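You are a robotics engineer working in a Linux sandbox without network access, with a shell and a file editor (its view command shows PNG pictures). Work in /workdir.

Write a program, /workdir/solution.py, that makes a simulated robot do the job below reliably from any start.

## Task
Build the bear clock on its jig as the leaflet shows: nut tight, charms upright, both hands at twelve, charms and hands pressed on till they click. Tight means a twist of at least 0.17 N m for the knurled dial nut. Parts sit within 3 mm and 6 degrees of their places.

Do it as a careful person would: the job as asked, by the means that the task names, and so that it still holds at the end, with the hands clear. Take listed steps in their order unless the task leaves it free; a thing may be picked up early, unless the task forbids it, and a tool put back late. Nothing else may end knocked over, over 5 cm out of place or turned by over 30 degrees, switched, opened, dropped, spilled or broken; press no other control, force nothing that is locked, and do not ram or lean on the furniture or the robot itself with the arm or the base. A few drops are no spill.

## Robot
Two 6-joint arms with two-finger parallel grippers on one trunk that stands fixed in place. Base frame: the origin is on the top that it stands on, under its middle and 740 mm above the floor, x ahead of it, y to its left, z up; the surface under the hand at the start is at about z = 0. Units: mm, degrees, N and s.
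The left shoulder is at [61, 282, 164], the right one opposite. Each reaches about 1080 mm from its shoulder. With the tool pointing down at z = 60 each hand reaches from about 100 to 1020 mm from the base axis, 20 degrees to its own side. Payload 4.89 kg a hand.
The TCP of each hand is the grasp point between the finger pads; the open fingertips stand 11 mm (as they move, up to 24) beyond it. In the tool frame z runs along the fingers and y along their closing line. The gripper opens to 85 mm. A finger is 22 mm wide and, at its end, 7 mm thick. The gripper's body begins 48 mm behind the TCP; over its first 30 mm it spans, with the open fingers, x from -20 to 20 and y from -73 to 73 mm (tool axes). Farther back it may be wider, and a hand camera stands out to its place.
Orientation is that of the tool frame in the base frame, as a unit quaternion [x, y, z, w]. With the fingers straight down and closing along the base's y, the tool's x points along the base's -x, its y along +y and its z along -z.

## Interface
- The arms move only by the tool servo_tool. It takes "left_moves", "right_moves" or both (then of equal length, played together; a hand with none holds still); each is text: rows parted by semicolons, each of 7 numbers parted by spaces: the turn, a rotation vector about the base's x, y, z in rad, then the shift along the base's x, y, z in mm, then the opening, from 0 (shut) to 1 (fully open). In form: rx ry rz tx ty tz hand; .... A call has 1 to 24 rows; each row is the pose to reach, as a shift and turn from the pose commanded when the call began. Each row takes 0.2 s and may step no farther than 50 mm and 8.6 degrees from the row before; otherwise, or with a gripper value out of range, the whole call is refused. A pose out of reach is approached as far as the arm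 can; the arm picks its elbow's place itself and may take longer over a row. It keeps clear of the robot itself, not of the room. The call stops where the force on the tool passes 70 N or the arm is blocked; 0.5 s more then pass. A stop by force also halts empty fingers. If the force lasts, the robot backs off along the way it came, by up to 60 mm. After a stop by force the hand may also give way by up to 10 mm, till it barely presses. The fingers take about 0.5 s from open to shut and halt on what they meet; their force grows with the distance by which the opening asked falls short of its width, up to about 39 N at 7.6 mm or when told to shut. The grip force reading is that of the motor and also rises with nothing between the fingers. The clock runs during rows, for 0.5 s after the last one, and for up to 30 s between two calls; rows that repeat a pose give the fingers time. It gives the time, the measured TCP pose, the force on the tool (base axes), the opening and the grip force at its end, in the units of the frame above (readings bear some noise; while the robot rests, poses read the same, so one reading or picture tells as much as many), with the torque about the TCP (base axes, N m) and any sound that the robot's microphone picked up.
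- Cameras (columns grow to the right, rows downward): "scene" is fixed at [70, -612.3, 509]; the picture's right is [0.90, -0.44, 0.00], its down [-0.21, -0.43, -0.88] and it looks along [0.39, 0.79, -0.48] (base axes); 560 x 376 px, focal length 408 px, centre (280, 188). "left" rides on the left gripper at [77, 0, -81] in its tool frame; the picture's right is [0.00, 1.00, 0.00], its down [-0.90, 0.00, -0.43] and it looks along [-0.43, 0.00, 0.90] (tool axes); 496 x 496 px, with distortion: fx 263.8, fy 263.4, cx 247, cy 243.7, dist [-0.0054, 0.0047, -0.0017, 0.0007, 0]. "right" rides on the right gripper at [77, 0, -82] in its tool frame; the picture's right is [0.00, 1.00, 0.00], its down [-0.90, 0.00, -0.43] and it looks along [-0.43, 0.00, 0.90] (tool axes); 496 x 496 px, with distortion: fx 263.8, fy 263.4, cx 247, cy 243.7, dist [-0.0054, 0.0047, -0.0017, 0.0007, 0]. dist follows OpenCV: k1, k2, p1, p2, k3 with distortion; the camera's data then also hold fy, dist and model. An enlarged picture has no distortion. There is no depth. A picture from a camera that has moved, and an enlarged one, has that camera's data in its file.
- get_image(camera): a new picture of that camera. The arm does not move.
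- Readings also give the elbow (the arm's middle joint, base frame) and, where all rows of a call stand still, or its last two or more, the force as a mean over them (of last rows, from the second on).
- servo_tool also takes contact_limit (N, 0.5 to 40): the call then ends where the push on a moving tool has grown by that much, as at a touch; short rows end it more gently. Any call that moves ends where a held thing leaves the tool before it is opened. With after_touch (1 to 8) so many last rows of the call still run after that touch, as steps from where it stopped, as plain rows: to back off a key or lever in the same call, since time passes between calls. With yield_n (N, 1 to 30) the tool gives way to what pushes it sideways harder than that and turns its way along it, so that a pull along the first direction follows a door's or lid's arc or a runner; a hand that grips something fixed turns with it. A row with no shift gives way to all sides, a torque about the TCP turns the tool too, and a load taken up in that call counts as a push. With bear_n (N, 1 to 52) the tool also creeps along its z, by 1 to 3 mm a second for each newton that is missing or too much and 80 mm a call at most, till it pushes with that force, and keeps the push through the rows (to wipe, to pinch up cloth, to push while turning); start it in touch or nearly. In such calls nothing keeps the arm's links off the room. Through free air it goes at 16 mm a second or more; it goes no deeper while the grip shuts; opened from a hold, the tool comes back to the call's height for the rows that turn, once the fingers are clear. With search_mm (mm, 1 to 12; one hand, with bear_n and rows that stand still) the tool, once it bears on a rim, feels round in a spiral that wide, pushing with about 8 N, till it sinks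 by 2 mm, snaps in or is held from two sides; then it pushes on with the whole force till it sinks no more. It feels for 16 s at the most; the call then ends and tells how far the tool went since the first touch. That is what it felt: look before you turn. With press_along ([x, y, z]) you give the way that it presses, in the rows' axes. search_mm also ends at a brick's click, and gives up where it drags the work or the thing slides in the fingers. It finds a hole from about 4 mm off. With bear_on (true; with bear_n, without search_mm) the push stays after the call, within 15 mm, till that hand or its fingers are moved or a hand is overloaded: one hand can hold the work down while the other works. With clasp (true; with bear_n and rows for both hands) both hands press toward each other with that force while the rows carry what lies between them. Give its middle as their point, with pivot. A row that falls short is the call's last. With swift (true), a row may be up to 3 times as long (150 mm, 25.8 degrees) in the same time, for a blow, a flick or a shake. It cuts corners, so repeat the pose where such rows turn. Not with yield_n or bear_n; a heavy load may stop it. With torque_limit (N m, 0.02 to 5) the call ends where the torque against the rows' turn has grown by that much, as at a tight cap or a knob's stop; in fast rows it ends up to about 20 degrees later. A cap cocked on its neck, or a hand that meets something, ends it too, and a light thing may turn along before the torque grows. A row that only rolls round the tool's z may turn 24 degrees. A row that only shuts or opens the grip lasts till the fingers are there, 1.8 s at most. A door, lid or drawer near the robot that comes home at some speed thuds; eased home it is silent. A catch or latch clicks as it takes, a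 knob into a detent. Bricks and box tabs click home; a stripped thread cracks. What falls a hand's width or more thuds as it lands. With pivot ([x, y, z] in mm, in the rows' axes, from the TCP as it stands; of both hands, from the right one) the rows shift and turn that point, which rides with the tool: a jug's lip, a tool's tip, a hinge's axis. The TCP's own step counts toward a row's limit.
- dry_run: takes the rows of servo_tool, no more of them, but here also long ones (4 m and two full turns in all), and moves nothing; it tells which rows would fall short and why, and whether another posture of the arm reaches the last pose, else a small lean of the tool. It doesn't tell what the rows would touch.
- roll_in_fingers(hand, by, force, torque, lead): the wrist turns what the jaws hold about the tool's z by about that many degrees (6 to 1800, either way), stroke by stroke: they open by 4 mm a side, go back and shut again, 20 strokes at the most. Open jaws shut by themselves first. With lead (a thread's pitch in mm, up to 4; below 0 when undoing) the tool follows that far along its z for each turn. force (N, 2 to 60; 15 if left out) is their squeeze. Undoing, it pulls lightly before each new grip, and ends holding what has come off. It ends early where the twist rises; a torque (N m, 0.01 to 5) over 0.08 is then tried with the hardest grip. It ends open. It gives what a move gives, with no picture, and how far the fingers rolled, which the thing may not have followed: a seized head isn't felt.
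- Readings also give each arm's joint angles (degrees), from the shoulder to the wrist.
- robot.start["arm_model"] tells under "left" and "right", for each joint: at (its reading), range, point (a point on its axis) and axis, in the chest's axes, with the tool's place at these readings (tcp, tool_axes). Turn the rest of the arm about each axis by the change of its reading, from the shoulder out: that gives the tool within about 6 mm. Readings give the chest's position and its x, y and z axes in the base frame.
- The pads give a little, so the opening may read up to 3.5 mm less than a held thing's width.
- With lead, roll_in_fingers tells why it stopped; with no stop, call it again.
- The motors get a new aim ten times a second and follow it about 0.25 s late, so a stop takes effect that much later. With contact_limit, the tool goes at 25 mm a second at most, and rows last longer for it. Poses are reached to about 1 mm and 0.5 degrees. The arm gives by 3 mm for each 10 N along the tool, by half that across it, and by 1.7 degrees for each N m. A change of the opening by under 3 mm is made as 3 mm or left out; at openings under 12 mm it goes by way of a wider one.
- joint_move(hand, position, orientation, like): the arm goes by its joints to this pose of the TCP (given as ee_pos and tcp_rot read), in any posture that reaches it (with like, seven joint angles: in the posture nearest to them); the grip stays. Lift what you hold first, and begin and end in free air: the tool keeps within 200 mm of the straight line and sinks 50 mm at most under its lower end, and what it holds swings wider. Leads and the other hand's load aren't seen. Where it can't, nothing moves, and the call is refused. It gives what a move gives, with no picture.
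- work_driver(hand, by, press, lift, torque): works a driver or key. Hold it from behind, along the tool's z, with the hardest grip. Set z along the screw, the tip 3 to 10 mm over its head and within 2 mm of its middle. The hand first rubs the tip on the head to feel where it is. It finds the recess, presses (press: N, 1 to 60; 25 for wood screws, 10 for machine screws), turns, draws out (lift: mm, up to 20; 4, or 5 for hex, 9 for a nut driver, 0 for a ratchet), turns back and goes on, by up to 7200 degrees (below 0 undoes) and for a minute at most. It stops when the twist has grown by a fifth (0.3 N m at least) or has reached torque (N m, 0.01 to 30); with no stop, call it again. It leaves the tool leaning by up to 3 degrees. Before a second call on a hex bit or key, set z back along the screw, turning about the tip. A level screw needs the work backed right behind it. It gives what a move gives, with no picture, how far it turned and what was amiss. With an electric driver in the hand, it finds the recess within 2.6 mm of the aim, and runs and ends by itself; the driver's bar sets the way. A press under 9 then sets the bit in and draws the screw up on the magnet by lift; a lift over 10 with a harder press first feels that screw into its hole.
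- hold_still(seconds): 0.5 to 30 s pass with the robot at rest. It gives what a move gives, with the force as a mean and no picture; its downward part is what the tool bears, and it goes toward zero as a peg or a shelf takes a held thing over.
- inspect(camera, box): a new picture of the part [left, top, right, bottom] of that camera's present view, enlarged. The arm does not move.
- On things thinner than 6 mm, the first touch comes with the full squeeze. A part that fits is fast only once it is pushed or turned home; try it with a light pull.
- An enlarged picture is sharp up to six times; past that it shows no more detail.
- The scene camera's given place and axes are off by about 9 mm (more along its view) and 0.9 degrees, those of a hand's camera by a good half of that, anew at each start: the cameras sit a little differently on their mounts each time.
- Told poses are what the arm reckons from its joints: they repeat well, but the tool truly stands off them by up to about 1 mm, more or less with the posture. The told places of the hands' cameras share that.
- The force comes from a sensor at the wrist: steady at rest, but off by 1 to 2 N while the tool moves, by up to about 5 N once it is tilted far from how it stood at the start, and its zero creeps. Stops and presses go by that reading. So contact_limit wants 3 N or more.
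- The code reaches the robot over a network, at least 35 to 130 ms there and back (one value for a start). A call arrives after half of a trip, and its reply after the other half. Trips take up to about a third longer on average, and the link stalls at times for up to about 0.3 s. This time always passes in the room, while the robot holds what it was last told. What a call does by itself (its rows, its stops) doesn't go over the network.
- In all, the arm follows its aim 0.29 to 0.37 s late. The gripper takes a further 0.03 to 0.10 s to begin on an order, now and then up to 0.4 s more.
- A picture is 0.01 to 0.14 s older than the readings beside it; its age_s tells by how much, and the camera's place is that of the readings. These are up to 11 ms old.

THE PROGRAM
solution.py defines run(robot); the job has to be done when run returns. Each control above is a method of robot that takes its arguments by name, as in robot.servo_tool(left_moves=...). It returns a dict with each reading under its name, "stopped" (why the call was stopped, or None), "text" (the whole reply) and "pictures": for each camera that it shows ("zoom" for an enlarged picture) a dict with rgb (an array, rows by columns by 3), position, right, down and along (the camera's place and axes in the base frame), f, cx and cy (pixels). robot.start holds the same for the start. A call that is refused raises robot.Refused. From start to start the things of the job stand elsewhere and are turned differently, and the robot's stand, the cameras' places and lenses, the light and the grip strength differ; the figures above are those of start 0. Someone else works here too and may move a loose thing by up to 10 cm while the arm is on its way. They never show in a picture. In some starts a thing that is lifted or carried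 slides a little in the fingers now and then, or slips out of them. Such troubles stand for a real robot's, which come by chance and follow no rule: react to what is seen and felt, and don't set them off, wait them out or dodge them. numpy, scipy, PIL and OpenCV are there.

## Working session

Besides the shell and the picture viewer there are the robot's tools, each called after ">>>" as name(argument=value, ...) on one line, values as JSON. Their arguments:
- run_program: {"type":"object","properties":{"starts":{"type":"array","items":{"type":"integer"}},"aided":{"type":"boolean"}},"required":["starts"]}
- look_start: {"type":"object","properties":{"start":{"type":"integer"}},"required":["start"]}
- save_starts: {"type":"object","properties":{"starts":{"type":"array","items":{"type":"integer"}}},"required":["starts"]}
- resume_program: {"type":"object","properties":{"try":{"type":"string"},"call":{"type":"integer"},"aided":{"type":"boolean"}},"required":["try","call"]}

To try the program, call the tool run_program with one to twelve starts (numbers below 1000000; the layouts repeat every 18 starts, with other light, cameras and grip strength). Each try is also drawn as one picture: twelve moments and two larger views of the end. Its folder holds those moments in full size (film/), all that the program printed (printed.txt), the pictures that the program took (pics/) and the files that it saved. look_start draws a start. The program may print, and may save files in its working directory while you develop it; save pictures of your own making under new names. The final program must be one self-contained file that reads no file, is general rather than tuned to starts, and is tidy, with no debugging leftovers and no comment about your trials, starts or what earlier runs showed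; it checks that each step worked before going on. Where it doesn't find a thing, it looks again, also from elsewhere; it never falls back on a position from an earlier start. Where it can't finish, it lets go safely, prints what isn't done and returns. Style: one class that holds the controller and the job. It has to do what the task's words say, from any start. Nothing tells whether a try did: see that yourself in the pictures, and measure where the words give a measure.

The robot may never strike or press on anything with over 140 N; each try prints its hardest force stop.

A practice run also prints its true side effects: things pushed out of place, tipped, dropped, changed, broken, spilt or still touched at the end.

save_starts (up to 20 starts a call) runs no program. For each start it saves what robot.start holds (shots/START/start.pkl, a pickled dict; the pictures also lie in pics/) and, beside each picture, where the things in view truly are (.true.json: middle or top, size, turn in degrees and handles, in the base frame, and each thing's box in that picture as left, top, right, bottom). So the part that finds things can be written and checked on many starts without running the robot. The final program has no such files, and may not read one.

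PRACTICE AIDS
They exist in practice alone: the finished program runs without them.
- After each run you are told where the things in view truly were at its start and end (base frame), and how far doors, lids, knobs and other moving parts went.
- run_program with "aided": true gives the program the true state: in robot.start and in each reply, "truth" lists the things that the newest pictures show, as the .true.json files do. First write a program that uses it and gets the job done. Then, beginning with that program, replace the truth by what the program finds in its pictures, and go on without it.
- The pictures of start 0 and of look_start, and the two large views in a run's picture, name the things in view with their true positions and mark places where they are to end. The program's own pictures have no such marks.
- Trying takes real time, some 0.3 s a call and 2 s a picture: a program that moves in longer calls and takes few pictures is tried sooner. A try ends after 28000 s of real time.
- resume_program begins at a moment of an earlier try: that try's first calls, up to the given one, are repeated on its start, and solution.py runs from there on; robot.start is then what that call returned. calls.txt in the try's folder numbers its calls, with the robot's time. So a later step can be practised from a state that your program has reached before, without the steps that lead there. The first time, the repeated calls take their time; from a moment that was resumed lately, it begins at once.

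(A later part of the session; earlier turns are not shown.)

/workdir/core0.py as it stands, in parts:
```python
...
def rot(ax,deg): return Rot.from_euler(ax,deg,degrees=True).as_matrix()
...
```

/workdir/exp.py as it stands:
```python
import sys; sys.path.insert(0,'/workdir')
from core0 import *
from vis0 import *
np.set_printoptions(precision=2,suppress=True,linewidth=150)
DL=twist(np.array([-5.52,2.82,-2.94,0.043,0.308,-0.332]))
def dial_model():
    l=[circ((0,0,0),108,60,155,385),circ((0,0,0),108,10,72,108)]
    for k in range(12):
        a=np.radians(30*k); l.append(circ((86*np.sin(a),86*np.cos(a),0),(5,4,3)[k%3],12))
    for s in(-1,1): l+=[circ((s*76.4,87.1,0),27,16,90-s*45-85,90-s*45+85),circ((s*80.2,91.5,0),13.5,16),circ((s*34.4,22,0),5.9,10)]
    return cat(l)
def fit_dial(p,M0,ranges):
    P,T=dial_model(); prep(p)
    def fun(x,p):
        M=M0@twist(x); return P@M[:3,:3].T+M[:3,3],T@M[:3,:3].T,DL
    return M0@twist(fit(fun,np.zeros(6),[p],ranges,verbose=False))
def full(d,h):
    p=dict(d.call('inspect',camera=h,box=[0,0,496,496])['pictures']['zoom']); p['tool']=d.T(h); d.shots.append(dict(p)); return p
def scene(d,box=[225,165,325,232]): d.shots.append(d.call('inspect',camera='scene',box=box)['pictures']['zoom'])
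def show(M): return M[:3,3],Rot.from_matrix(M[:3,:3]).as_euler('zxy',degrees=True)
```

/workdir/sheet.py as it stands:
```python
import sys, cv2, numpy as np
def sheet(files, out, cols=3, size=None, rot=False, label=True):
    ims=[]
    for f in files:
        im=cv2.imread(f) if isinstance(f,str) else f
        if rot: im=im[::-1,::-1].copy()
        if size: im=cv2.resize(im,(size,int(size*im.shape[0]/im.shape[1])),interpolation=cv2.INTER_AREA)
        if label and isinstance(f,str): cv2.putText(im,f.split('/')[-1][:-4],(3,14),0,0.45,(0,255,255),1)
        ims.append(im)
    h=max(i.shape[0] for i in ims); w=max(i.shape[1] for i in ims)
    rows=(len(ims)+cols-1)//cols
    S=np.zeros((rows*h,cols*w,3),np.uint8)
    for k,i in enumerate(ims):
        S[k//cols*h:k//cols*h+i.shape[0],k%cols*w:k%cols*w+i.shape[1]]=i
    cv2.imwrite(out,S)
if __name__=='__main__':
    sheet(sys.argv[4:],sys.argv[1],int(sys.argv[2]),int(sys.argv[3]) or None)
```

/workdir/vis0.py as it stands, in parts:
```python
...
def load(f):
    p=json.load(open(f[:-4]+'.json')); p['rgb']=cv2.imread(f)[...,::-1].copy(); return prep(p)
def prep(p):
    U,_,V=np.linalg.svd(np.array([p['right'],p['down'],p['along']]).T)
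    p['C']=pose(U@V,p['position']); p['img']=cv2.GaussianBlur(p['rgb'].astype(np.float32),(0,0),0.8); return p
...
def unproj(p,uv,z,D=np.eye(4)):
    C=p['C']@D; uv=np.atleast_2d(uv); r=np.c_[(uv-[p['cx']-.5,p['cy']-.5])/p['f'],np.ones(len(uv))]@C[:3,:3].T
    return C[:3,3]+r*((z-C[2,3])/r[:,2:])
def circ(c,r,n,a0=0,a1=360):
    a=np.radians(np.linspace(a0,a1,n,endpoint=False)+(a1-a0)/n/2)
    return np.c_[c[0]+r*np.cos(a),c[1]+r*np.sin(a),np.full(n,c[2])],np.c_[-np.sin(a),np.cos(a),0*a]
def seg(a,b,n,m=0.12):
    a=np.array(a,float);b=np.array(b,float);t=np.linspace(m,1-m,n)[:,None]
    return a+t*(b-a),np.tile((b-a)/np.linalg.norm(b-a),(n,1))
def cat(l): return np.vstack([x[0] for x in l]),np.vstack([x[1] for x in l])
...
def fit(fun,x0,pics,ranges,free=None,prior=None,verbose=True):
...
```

View /workdir/tmp/a.png

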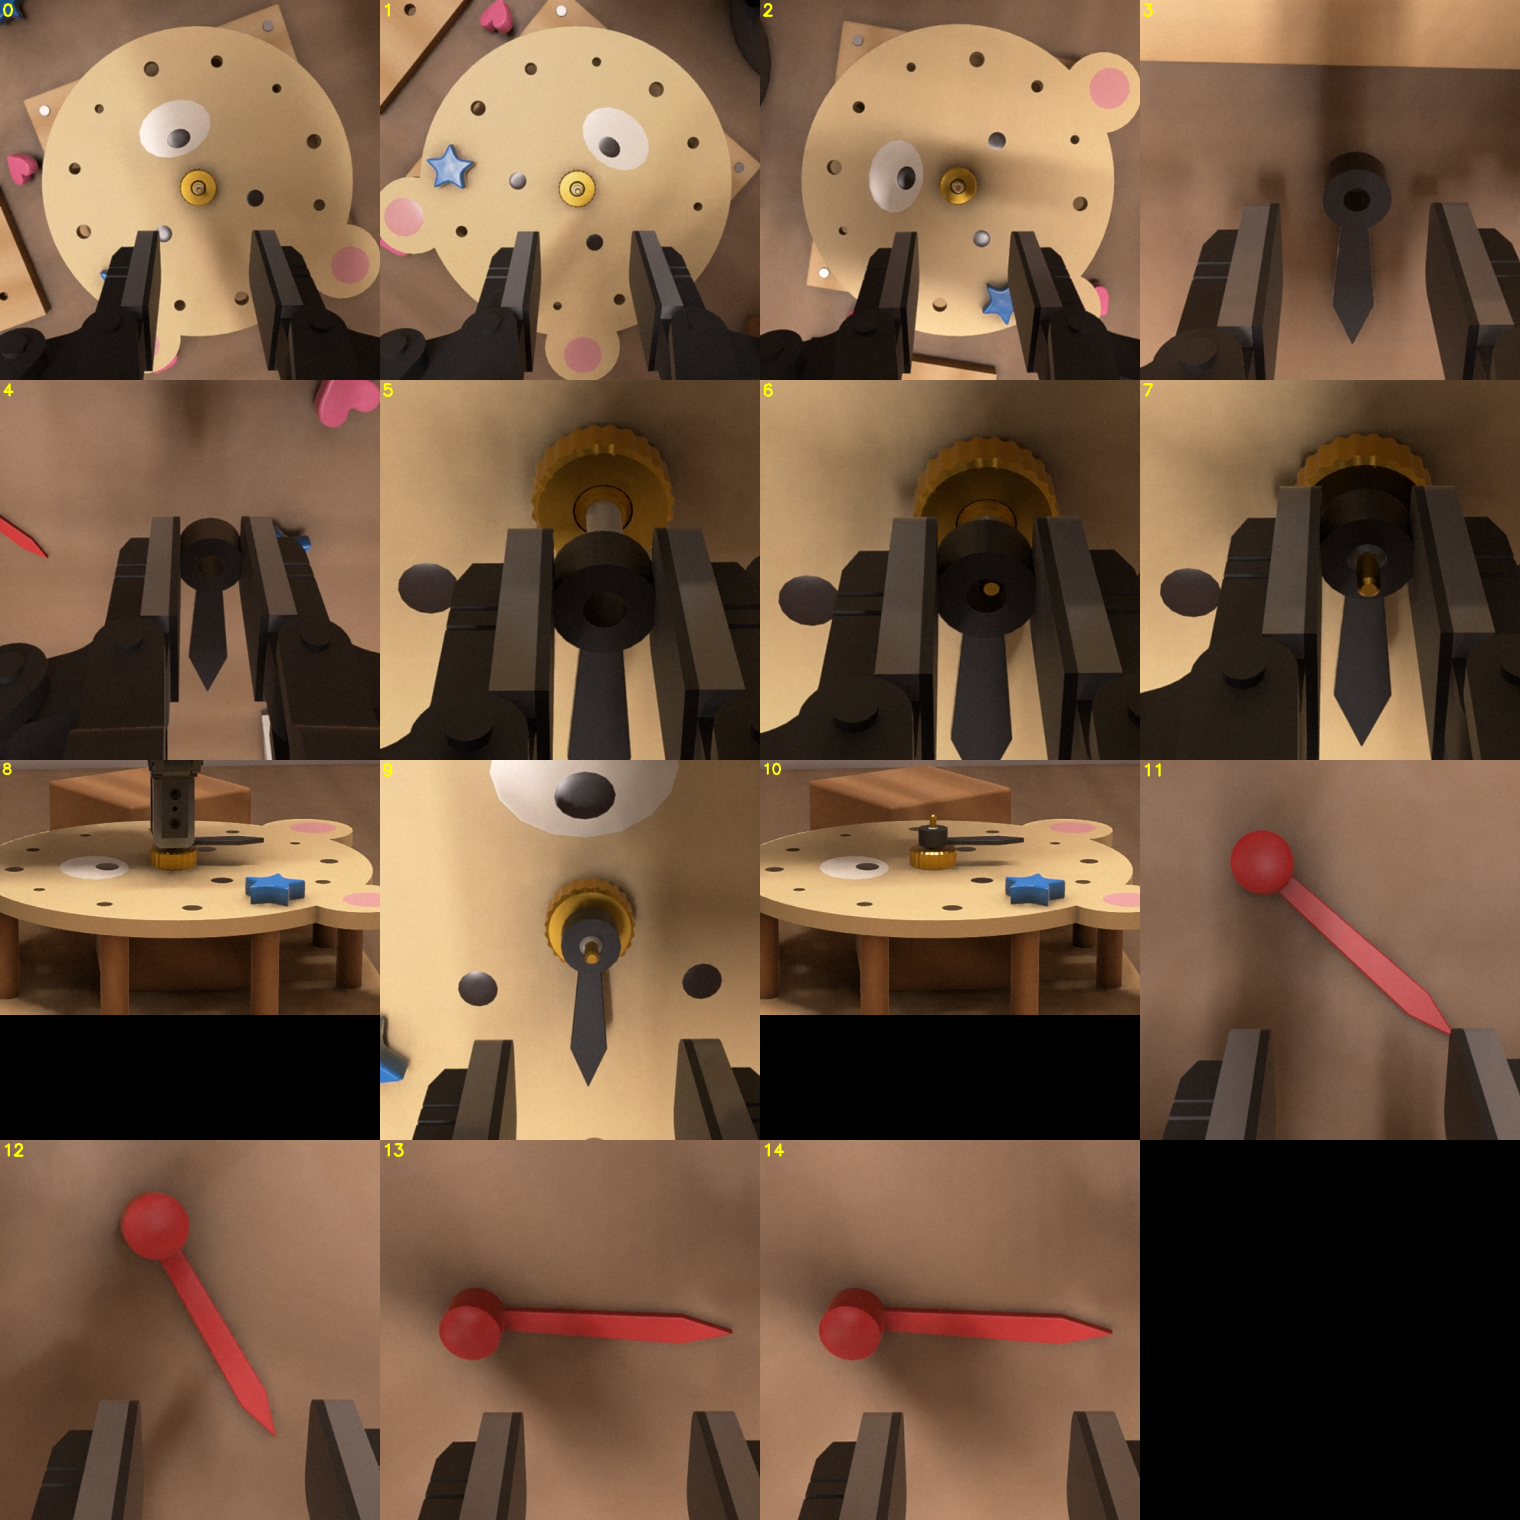

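```bash
cd /workdir
python3 - <<'E'
import pickle,glob,numpy as np,json
from sheet import sheet
for s in range(18):
    st=pickle.load(open(f'shots/{s}/start.pkl','rb'))
    print(s,st['left_ee_pos'],st['right_ee_pos'],st['left_tcp_rot'],st['right_tcp_rot'])
sheet([glob.glob(f'shots/{s}/pics/*scene.png')[0] for s in range(18)],'tmp/a.png',4,440)
E
```

```text
0 [481.1, 289.1, 346.3] [543.0, -141.6, 348.5] [0.0, 1.0, 0.0, 0.0] [0.0, 1.0, 0.0, 0.001]
1 [496.6, 261.2, 306.7] [497.3, -259.3, 304.5] [0.0, 1.0, 0.0, 0.0] [0.001, 1.0, 0.0, 0.0]
2 [609.4, 447.5, 275.3] [558.5, -53.4, 329.9] [0.0, 1.0, 0.0, 0.001] [0.0, 1.0, 0.0, 0.0]
3 [518.2, 215.9, 347.9] [670.3, -374.5, 264.9] [0.001, 1.0, 0.001, 0.001] [0.0, 1.0, 0.0, 0.0]
4 [520.5, 513.0, 341.4] [474.8, -9.7, 290.6] [0.003, 1.0, 0.003, -0.002] [0.001, 1.0, 0.0, 0.0]
5 [463.9, 561.7, 356.3] [474.7, -7.8, 268.2] [0.0, 1.0, 0.0, 0.002] [0.0, 1.0, 0.0, 0.0]
6 [207.5, 921.0, 351.2] [474.0, 25.4, 288.9] [0.0, 1.0, 0.0, 0.0] [0.0, 1.0, -0.001, 0.001]
7 [207.6, 918.0, 306.5] [653.3, -282.0, 272.2] [0.0, 1.0, 0.0, 0.0] [-0.001, 1.0, -0.001, 0.0]
8 [466.6, 448.9, 262.9] [474.0, -28.9, 368.2] [0.0, 1.0, 0.0, 0.0] [0.001, 1.0, 0.0, 0.0]
9 [421.1, 448.1, 340.9] [552.6, 97.3, 262.2] [0.0, 1.0, 0.0, 0.0] [0.001, 1.0, 0.001, 0.0]
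10 [549.2, 463.4, 343.5] [474.8, -5.7, 266.6] [0.002, 1.0, 0.0, 0.0] [0.0, 1.0, 0.0, 0.0]
11 [509.6, 607.8, 357.8] [388.8, 17.1, 357.4] [0.001, 1.0, 0.0, 0.0] [0.001, 1.0, 0.0, 0.0]
12 [523.0, 560.9, 302.2] [472.7, 43.9, 267.7] [0.001, 1.0, -0.001, 0.0] [-0.001, 1.0, 0.0, 0.002]
13 [529.5, 518.4, 263.1] [388.0, 24.8, 366.2] [0.001, 1.0, 0.0, 0.0] [0.0, 1.0, 0.0, 0.0]
14 [488.1, 277.5, 275.8] [530.2, -183.4, 339.4] [0.001, 1.0, 0.001, 0.001] [0.0, 1.0, 0.0, 0.001]
15 [413.3, 598.2, 348.6] [653.7, -282.5, 271.8] [0.0, 1.0, -0.001, 0.0] [0.001, 1.0, 0.0, 0.0]
16 [580.7, 445.3, 297.3] [547.7, -122.4, 321.8] [-0.001, 1.0, -0.001, -0.001] [0.0, 1.0, 0.002, 0.002]
17 [519.5, 580.3, 317.8] [471.4, 58.5, 273.9] [0.0, 1.0, 0.0, 0.0] [0.0, 1.0, 0.0, 0.001]
```

View /workdir/tmp/a.png

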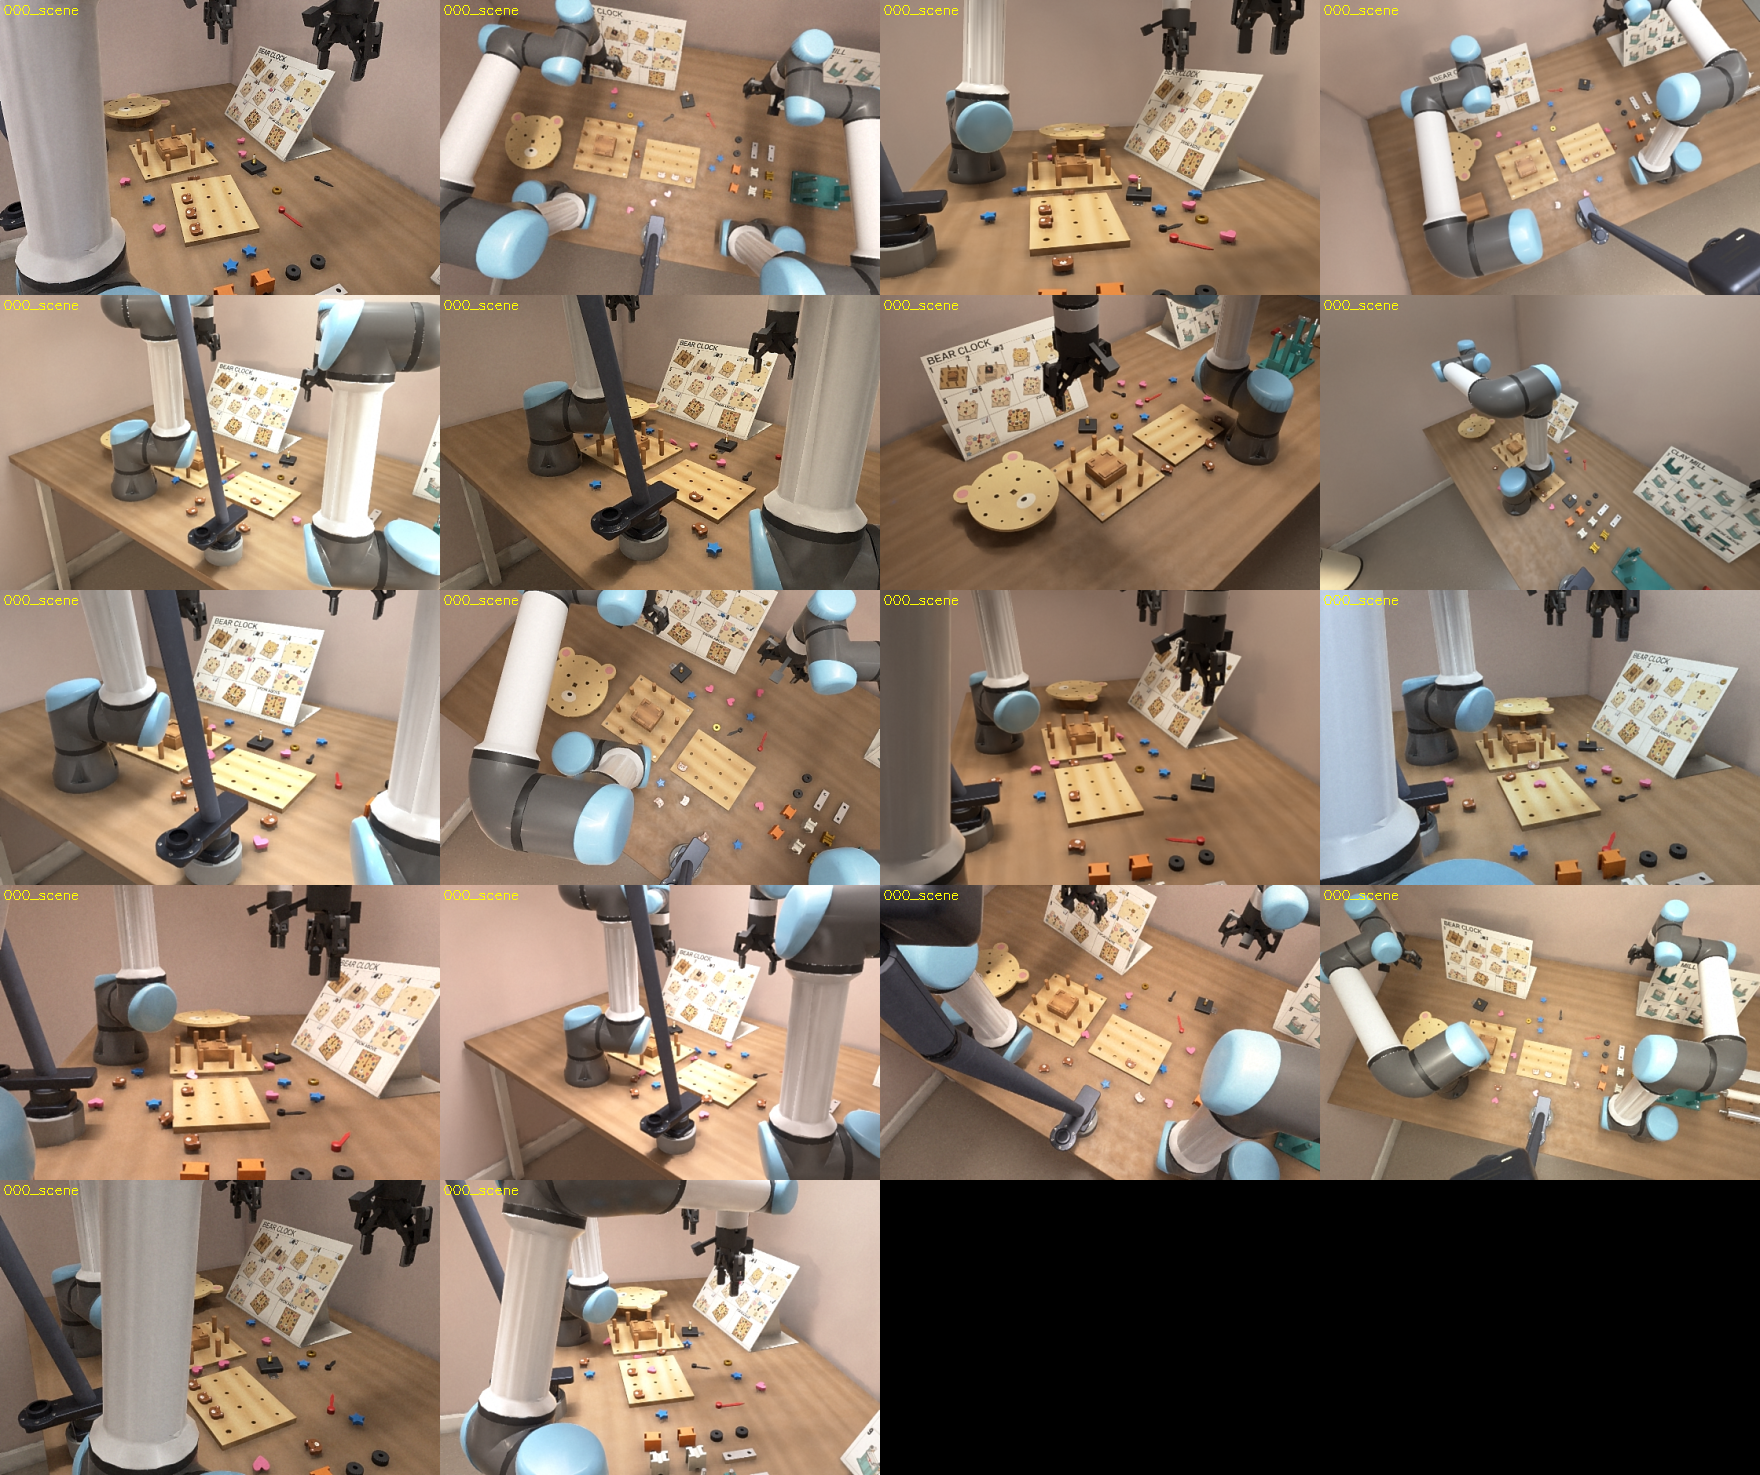

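```bash
cd /workdir; python3 - <<'E'
import pickle,glob,numpy as np,json
from sheet import sheet
sheet([glob.glob(f'shots/{s}/pics/*left.png')[0] for s in range(18)],'tmp/a.png',6,300)
for s in range(18):
    T={}
    for f in glob.glob(f'shots/{s}/pics/*.true.json'):
        for t in json.load(open(f))['things']: T[(t['name'],tuple(t['centre']))]=t
    print(s,' '.join('%s(%d,%d%s%s)'%(t['name'].split()[-1][:2],*t['centre'][:2],',z%d'%t['centre'][2] if t['name'].startswith('pegged') and t['centre'][2]>11 else '',',t%d'%t['tilt'] if t['tilt'] else '') for t in T.values()))
E
```

```text
0 mo(503,72) di(260,584) nu(498,-43) be(317,94,t31) be(265,8,z16) be(255,-47,z16) be(245,-102,z16) he(173,-59) he(546,238) he(508,159) he(140,166) st(274,-219) st(436,261,t32) st(178,59) st(324,-203) ha(641,-63)
1 mo(576,-38) di(269,533) nu(460,188) be(298,128,t35) be(230,13,z16) be(230,-43,z16) be(230,-99,z16) he(552,273) he(75,112) he(159,-27) he(118,27) st(292,-186) st(340,-213) st(488,270) st(427,135) ha(476,27)
2 mo(440,178) di(340,636) nu(529,44) be(284,206,t32) be(230,113,z16) be(230,57,z16) be(251,-76) he(262,513) he(452,283) he(541,-42) he(526,97) st(177,254,t32) st(120,118) st(459,91) st(563,158) ha(463,29)
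3 mo(582,-278) di(496,447) nu(433,-30) be(96,96) be(233,-104,z16) be(235,-160,z16) be(240,-253,t43) he(93,-37) he(426,148,t47) he(500,217) he(322,-259,t39) st(469,50) st(555,-68) st(127,-124) st(265,-6,t32) ha(490,-53)
4 mo(537,124) di(232,639) nu(424,83) be(77,179) be(133,198) be(230,57,z16) be(108,11) he(316,211,t39) he(234,-86) st(454,162) st(495,247) st(175,343,t32) ha(441,41) ha(444,-89) le(673,399) nu(435,-180)
5 mo(476,118) di(382,505) nu(399,107) be(180,7,z16) be(101,-66) he(381,250,t45) he(406,190) he(374,60) st(227,490) st(396,369) st(74,-121) st(59,232) ha(378,-22) ha(547,-61) bl(384,505) nu(385,-230)
6 mo(449,711) di(320,1053) nu(425,622) be(156,676) be(89,581) be(141,509,t31) be(193,404) he(534,485) he(414,525) he(481,439) he(281,337) st(432,834) st(429,341) st(354,561) st(368,656) ha(507,527)
7 mo(270,241) di(149,1027) nu(411,532) be(83,670) be(180,407,z16) be(180,351,z16) he(169,275) he(487,475) st(351,545) st(433,622) ha(499,330) le(649,-160) bl(150,1028) cr(363,-341,t90)
8 mo(450,169) di(277,615,t20) nu(476,82) be(170,197) be(113,176) be(97,103) be(153,-24) he(302,237,t45) he(435,329) he(86,-42) he(421,78) st(540,139) st(537,33) st(500,312) st(359,217) ha(451,23)
9 mo(508,372) di(246,606) nu(409,151) be(230,169,z16) be(97,165) be(147,101) be(89,-8) he(601,102,t39) he(272,-99) he(509,243) he(512,164) st(132,-103) st(454,281) st(506,76) st(151,195) ha(432,92)
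10 mo(557,54) di(350,692) nu(424,152) be(258,215) be(49,177) be(230,57,z16) be(207,-95) he(425,350,t31) he(204,231) he(359,226) he(154,213) st(490,289) st(154,90) st(491,219) st(475,110) ha(440,18)
11 mo(517,313) di(391,641) nu(477,93) be(310,233,t43) be(228,171,z16) be(118,89) be(44,109) he(474,143) he(83,212) he(527,45) he(285,114,z16) st(433,342) st(418,172) st(174,-95) st(405,97) ha(462,17)
12 mo(488,357) di(313,624) nu(519,176) be(84,201) be(230,113,z16) be(191,10,t34) be(230,-77) he(398,92) he(442,274) he(242,227,t35) he(53,92) st(116,264) st(490,76) st(445,160) st(165,73) ha(424,28)
13 mo(494,425) di(304,652) nu(405,101) be(133,276) be(76,221) be(192,37,t32) be(276,-92) he(124,4) he(179,283,t39) he(527,176) he(363,210,t45) st(151,199) st(499,95) st(419,240,t41) st(438,186) ha(427,-8)
14 mo(568,-173) di(268,540) nu(537,56) be(80,185) be(139,133) be(230,-43,z16) be(147,-118) he(253,139,t30) he(373,-191) he(179,-204) he(466,88) st(272,-139,t30) st(482,220) st(413,81) st(131,-8) ha(554,-48)
15 mo(453,411) di(212,562) nu(416,151) be(78,211) be(180,63,z16) be(180,7,z16) be(163,-124) he(91,46) he(237,177) he(423,286) he(25,208) st(309,-139) st(380,85) st(536,103) st(434,97) ha(483,6)
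16 mo(434,63) di(404,558) nu(568,72) be(230,69,z16) be(230,13,z16) be(230,-43,z16) be(347,-206) he(242,-192,t39) he(336,130) he(496,180) he(266,136) st(471,-185) st(524,301) st(511,31) ha(580,9) ha(473,-112)
17 mo(480,359) di(306,594) nu(521,132) be(340,228) be(230,113,z16) be(102,213) be(230,1,z16) he(554,-19) he(284,113,z16) he(185,334,t31) he(261,204,t36) st(273,-84) st(431,257,z12,t90) st(514,46) st(115,138) ha(436,127)
```

View /workdir/tmp/a.png

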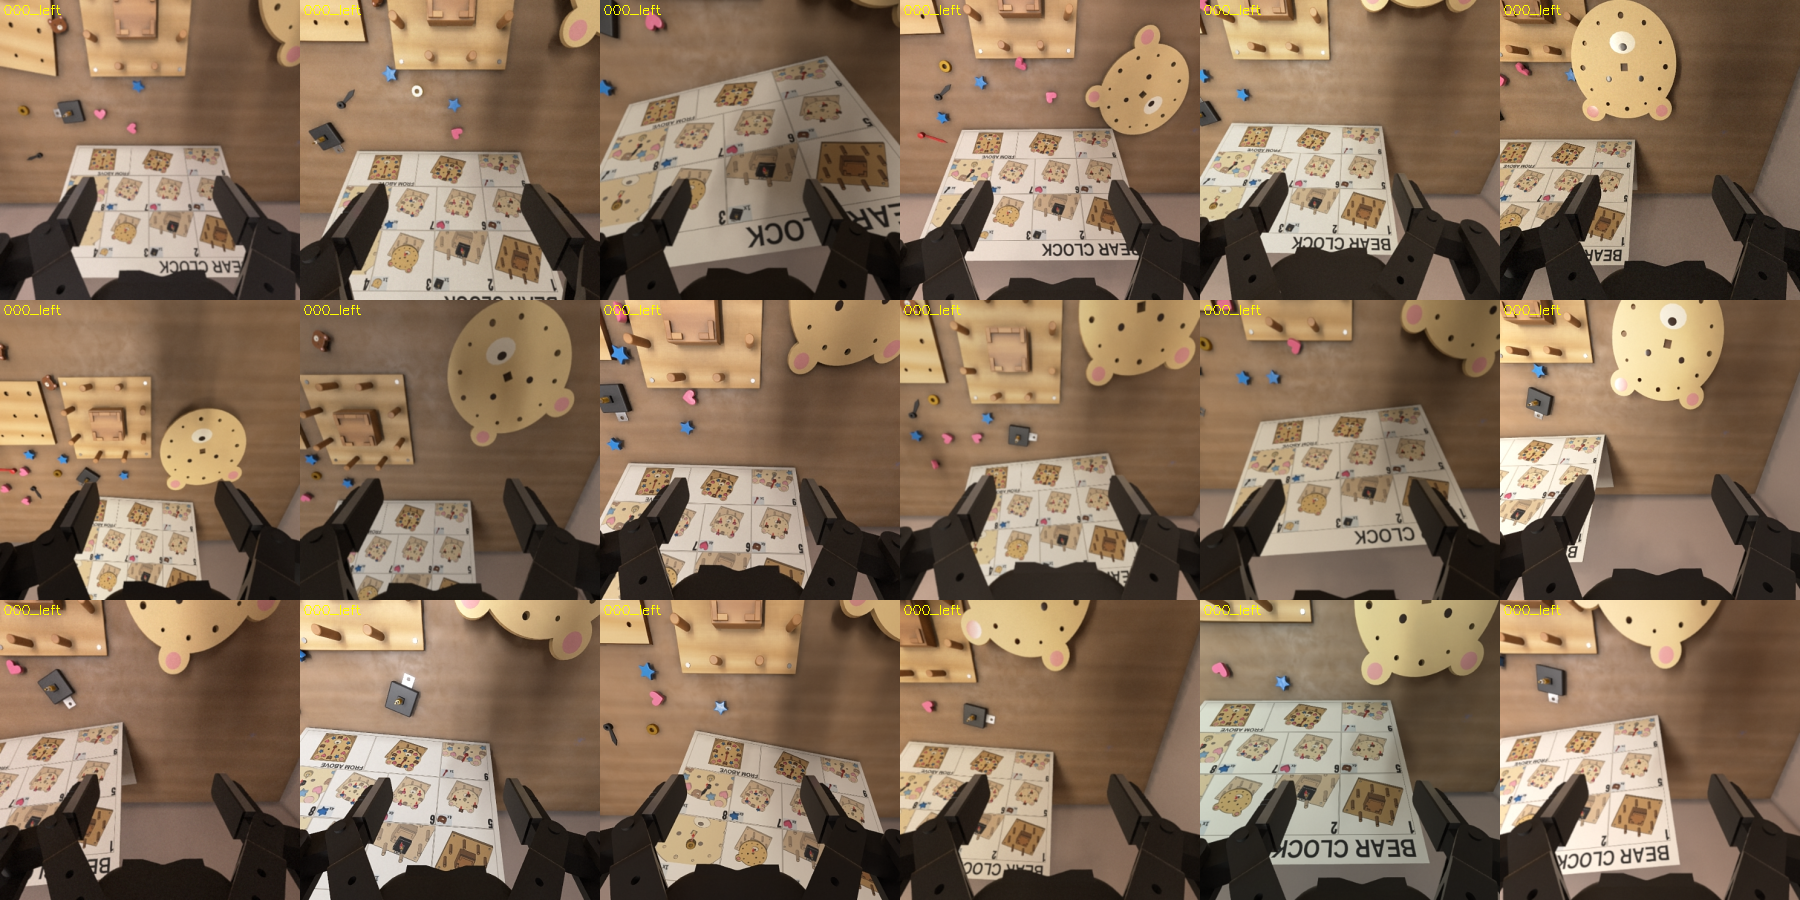

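```bash
cd /workdir; ls runs/015_start12/pics | head -8; cat runs/015_start12/pics/$(ls runs/015_start12/pics | grep json | head -1); echo; python3 - <<'E'
import pickle,numpy as np
from sheet import sheet
S=pickle.load(open('runs/007_start12/shots.pkl','rb'))
S3=pickle.load(open('runs/007_start3/shots.pkl','rb'))
print(len(S3))
sheet([S[i]['rgb'][...,::-1].copy() for i in (18,19,26,27,28)]+[S3[i]['rgb'][...,::-1].copy() for i in (0,3,6)],'tmp/a.png',4,496)
E
```

```text
176_zoom.json
176_zoom.png
178_zoom.json
178_zoom.png
181_zoom.json
181_zoom.png
183_zoom.json
183_zoom.png
{"position": [348.8, 362.5, 246.0], "right": [0.9999, 0.0145, -0.0012], "down": [0.0136, -0.902, 0.4315], "along": [0.0052, -0.4314, -0.9021], "f": 1517.6, "cx": 248.1, "cy": 263.2, "age_s": 0.042}
18
```

View /workdir/tmp/a.png

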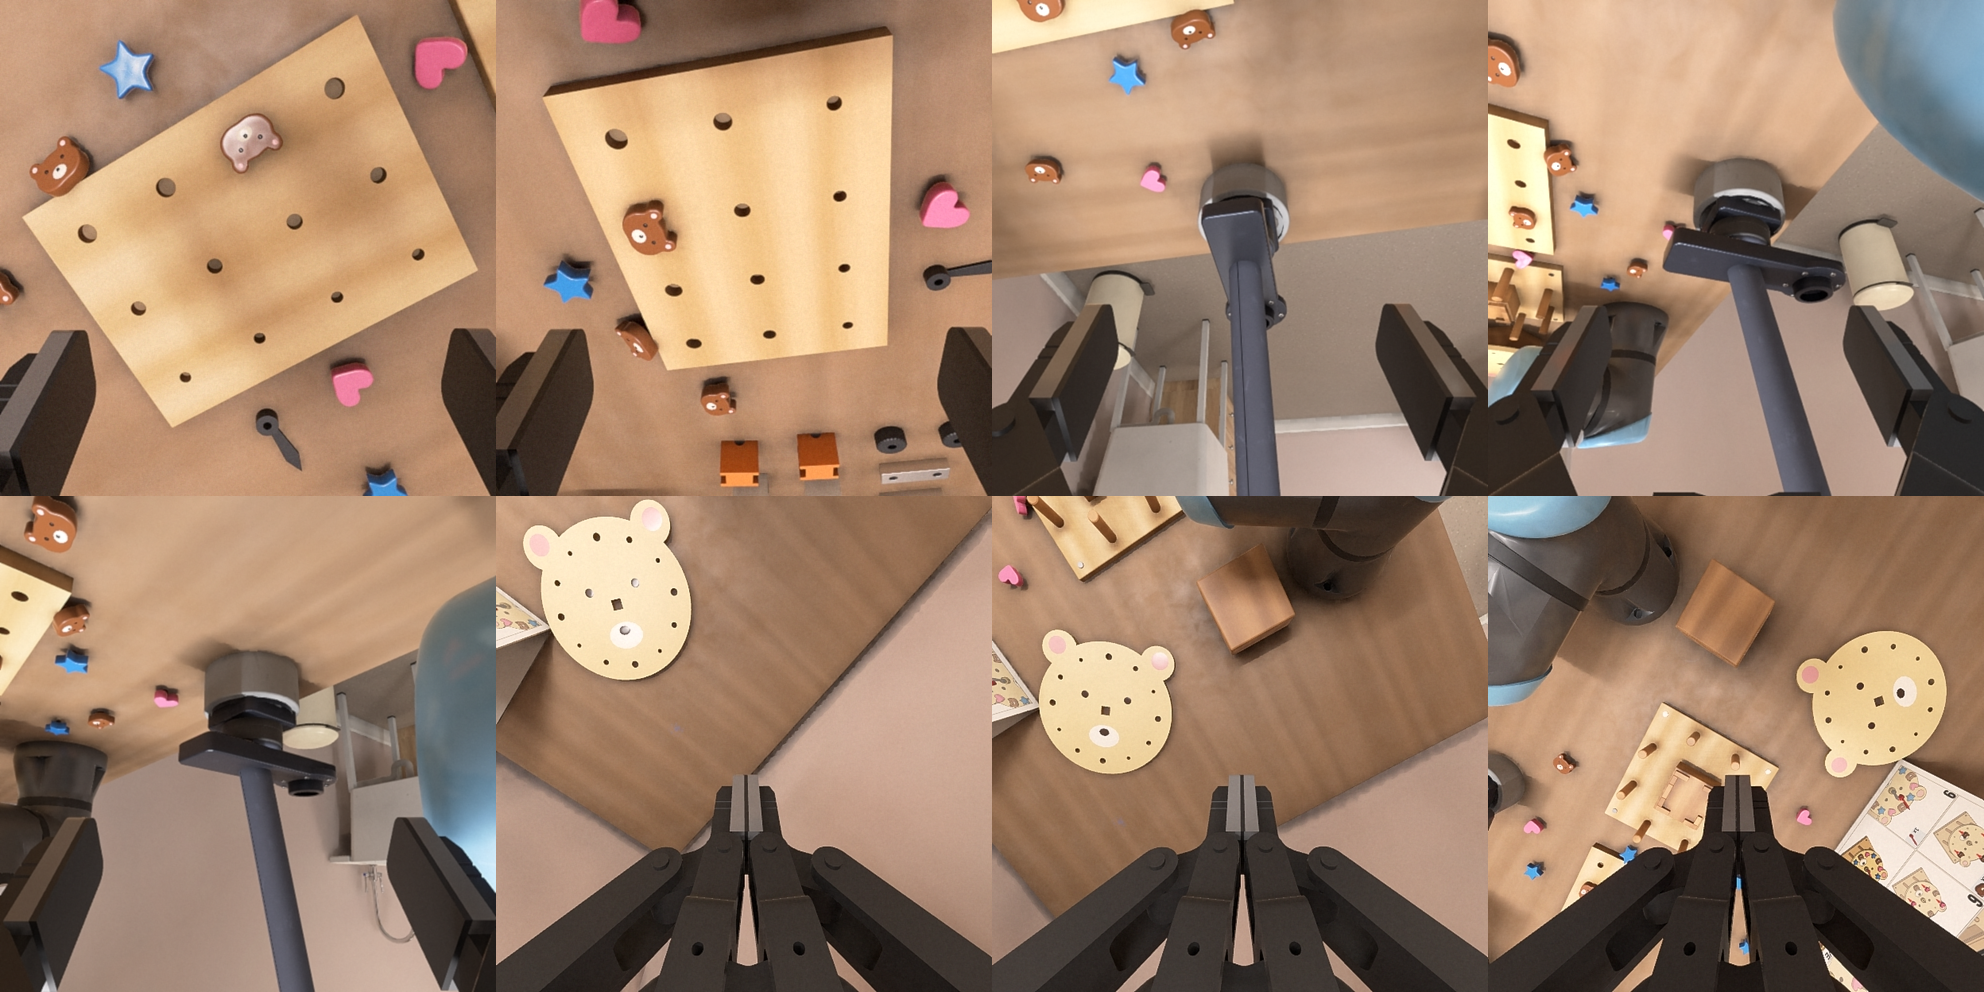

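```bash
cd /workdir; cat > m_rack.py <<'E'
from exp import *
S=pickle.load(open('runs/007_start12/shots.pkl','rb'))
p=prep(S[18]); c=unproj(p,[[23,216],[357,14],[477,269],[173,427]],12,DL); print(c, np.linalg.norm(c-np.roll(c,1,0),axis=1))
h=unproj(p,[[87,233],[166,187],[334,88],[138,308],[214,266],[294,221],[378,175],[185,377],[259,338],[337,297],[418,254]],12,DL); print(h)
def model(a,b,px,py):
    l=[seg((-a,-b,12),(a,-b,12),12),seg((a,-b,12),(a,b,12),12),seg((a,b,12),(-a,b,12),12),seg((-a,b,12),(-a,-b,12),12)]
    for i in range(3):
        for j in range(4): l.append(circ(((j-1.5)*px,(i-1)*py,12),(5,4,3)[i],10))
    return cat(l)
def fun(x,p):
    P,T=model(*x[3:]); R=rot('z',x[2]); return P@R.T+[x[0],x[1],0],T@R.T,DL
x=fit(fun,[*c.mean(0)[:2],-90,112,78,56,50],[p,prep(S[19])],[12,6,3,2]); print(x)
# mast
def ray(p,uv):
    C=p['C']; r=C[:3,:3]@np.r_[(np.array(uv)-[p['cx'],p['cy']])/p['f'],1]; return C[:3,3],r/np.linalg.norm(r)
M=[prep(S[i]) for i in(26,27,28)]
L=[[(1243-992,262),(1263-992,495)],[(1746-1488,268),(1802-1488,495)],[(256,768-496),(296,990-496)]]
N=[];
for p,l in zip(M,L):
    o,a=ray(p,l[0]); _,b=ray(p,l[1]); n=np.cross(a,b); n/=np.linalg.norm(n); N.append((n,n@o))
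for z in(100,300,600):
    A=np.array([n[:2] for n,_ in N]); b=np.array([d-n[2]*z for n,d in N]); print(z,np.linalg.lstsq(A,b,rcond=None)[:2])
def tri(obs):
    A=0;b=0
    for p,uv in obs:
        o,r=ray(p,uv); Q=np.eye(3)-np.outer(r,r); A=A+Q; b=b+Q@o
    return np.linalg.solve(A,b)
print('bracket front corner',tri([(M[0],(1203-992,208)),(M[1],(1667-1488,240)),(M[2],(180,738-496))]))
print('bracket other corner',tri([(M[0],(1262-992,205)),(M[1],(1663-1488,272)),(M[2],(178,755-496))]))
print('pole foot',tri([(M[0],(1243-992,266)),(M[1],(1746-1488,272)),(M[2],(256,770-496))]))
S3=pickle.load(open('runs/007_start3/shots.pkl','rb'))
for i,uv in((3,[[1196-992,580-496],[1262-992,545-496],[1295-992,618-496],[1237-992,651-496]]),(6,[[1713-1488,561-496],[1775-1488,598-496],[1735-1488,666-496],[1675-1488,627-496]])):
    c=unproj(prep(S3[i]),uv,60); print(c,np.linalg.norm(c-np.roll(c,1,0),axis=1))
for s in(4,7):
    for f in glob.glob(f'shots/{s}/pics/*.true.json'):
        for t in json.load(open(f))['things']:
            if t['name'].split()[-1][:2] in('le','bl'): print(t)
E
python3 m_rack.py
```

```text
[[200.81 -28.55  12.  ]
 [198.66 196.09  12.  ]
 [366.56 197.28  12.  ]
 [369.91 -26.81  12.  ]] [169.12 224.65 167.9  224.12]
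[[228.42  -0.98  12.  ]
 [228.09  55.68  12.  ]
 [226.85 167.9   12.  ]
 [284.9   -0.48  12.  ]
 [284.47  55.63  12.  ]
 [283.61 112.24  12.  ]
 [283.41 168.54  12.  ]
 [341.39   0.06  12.  ]
 [340.83  56.29  12.  ]
 [340.32 112.92  12.  ]
 [339.58 169.21  12.  ]]
med res 0.36 n 200
[283.97  82.94 -89.42 111.7   84.37  56.41  56.4 ]
100 (array([-8.92, -1.86]), array([0.]))
300 (array([-44.11,  -9.3 ]), array([1.94]))
600 (array([-96.9 , -20.47]), array([12.68]))
bracket front corner [64.78 21.34 80.27]
bracket other corner [ 85.73 -24.74 123.4 ]
pole foot [ -7.63  -2.09 104.66]
[[267.94 376.91  60.  ]
 [171.71 384.2   60.  ]
 [175.84 484.45  60.  ]
 [265.92 482.35  60.  ]] [105.46  96.51 100.33  90.1 ]
[[178.76 482.51  60.  ]
 [273.59 484.98  60.  ]
 [271.51 380.71  60.  ]
 [173.82 384.24  60.  ]] [ 98.39  94.86 104.29  97.75]
{'name': 'leaflet', 'centre': [673.0, 399.0, 133.0], 'size': [420.0, 193.0, 265.0], 'yaw': -91.0, 'tilt': 0, 'foot_top_z': [0.0, 265.0], 'box': [263, 85, 384, 203]}
{'name': 'leaflet', 'centre': [673.0, 399.0, 133.0], 'size': [420.0, 193.0, 265.0], 'yaw': -91.0, 'tilt': 0, 'foot_top_z': [0.0, 265.0], 'box': [359, 240, 504, 500]}
{'name': 'leaflet', 'centre': [673.0, 399.0, 133.0], 'size': [420.0, 193.0, 265.0], 'yaw': -91.0, 'tilt': 0, 'foot_top_z': [0.0, 265.0], 'box': [-8, 203, 327, 421]}
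{'name': 'leaflet', 'centre': [649.0, -160.0, 133.0], 'size': [420.0, 193.0, 265.0], 'yaw': -90.0, 'tilt': 0, 'foot_top_z': [0.0, 265.0], 'box': [398, 193, 560, 342]}
{'name': 'wooden block', 'centre': [150.0, 1028.0, 30.0], 'size': [100.0, 100.0, 60.0], 'yaw': -65.0, 'tilt': 0, 'foot_top_z': [0.0, 60.0]}
{'name': 'leaflet', 'centre': [649.0, -160.0, 133.0], 'size': [420.0, 193.0, 265.0], 'yaw': -90.0, 'tilt': 0, 'foot_top_z': [0.0, 265.0], 'box': [91, 92, 504, 394]}
{'name': 'wooden block', 'centre': [150.0, 1028.0, 30.0], 'size': [100.0, 100.0, 60.0], 'yaw': -65.0, 'tilt': 0, 'foot_top_z': [0.0, 60.0]}
{'name': 'leaflet', 'centre': [649.0, -160.0, 133.0], 'size': [420.0, 193.0, 265.0], 'yaw': -90.0, 'tilt': 0, 'foot_top_z': [0.0, 265.0]}
{'name': 'wooden block', 'centre': [150.0, 1028.0, 30.0], 'size': [100.0, 100.0, 60.0], 'yaw': -65.0, 'tilt': 0, 'foot_top_z': [0.0, 60.0], 'box': [335, 118, 349, 135]}
```

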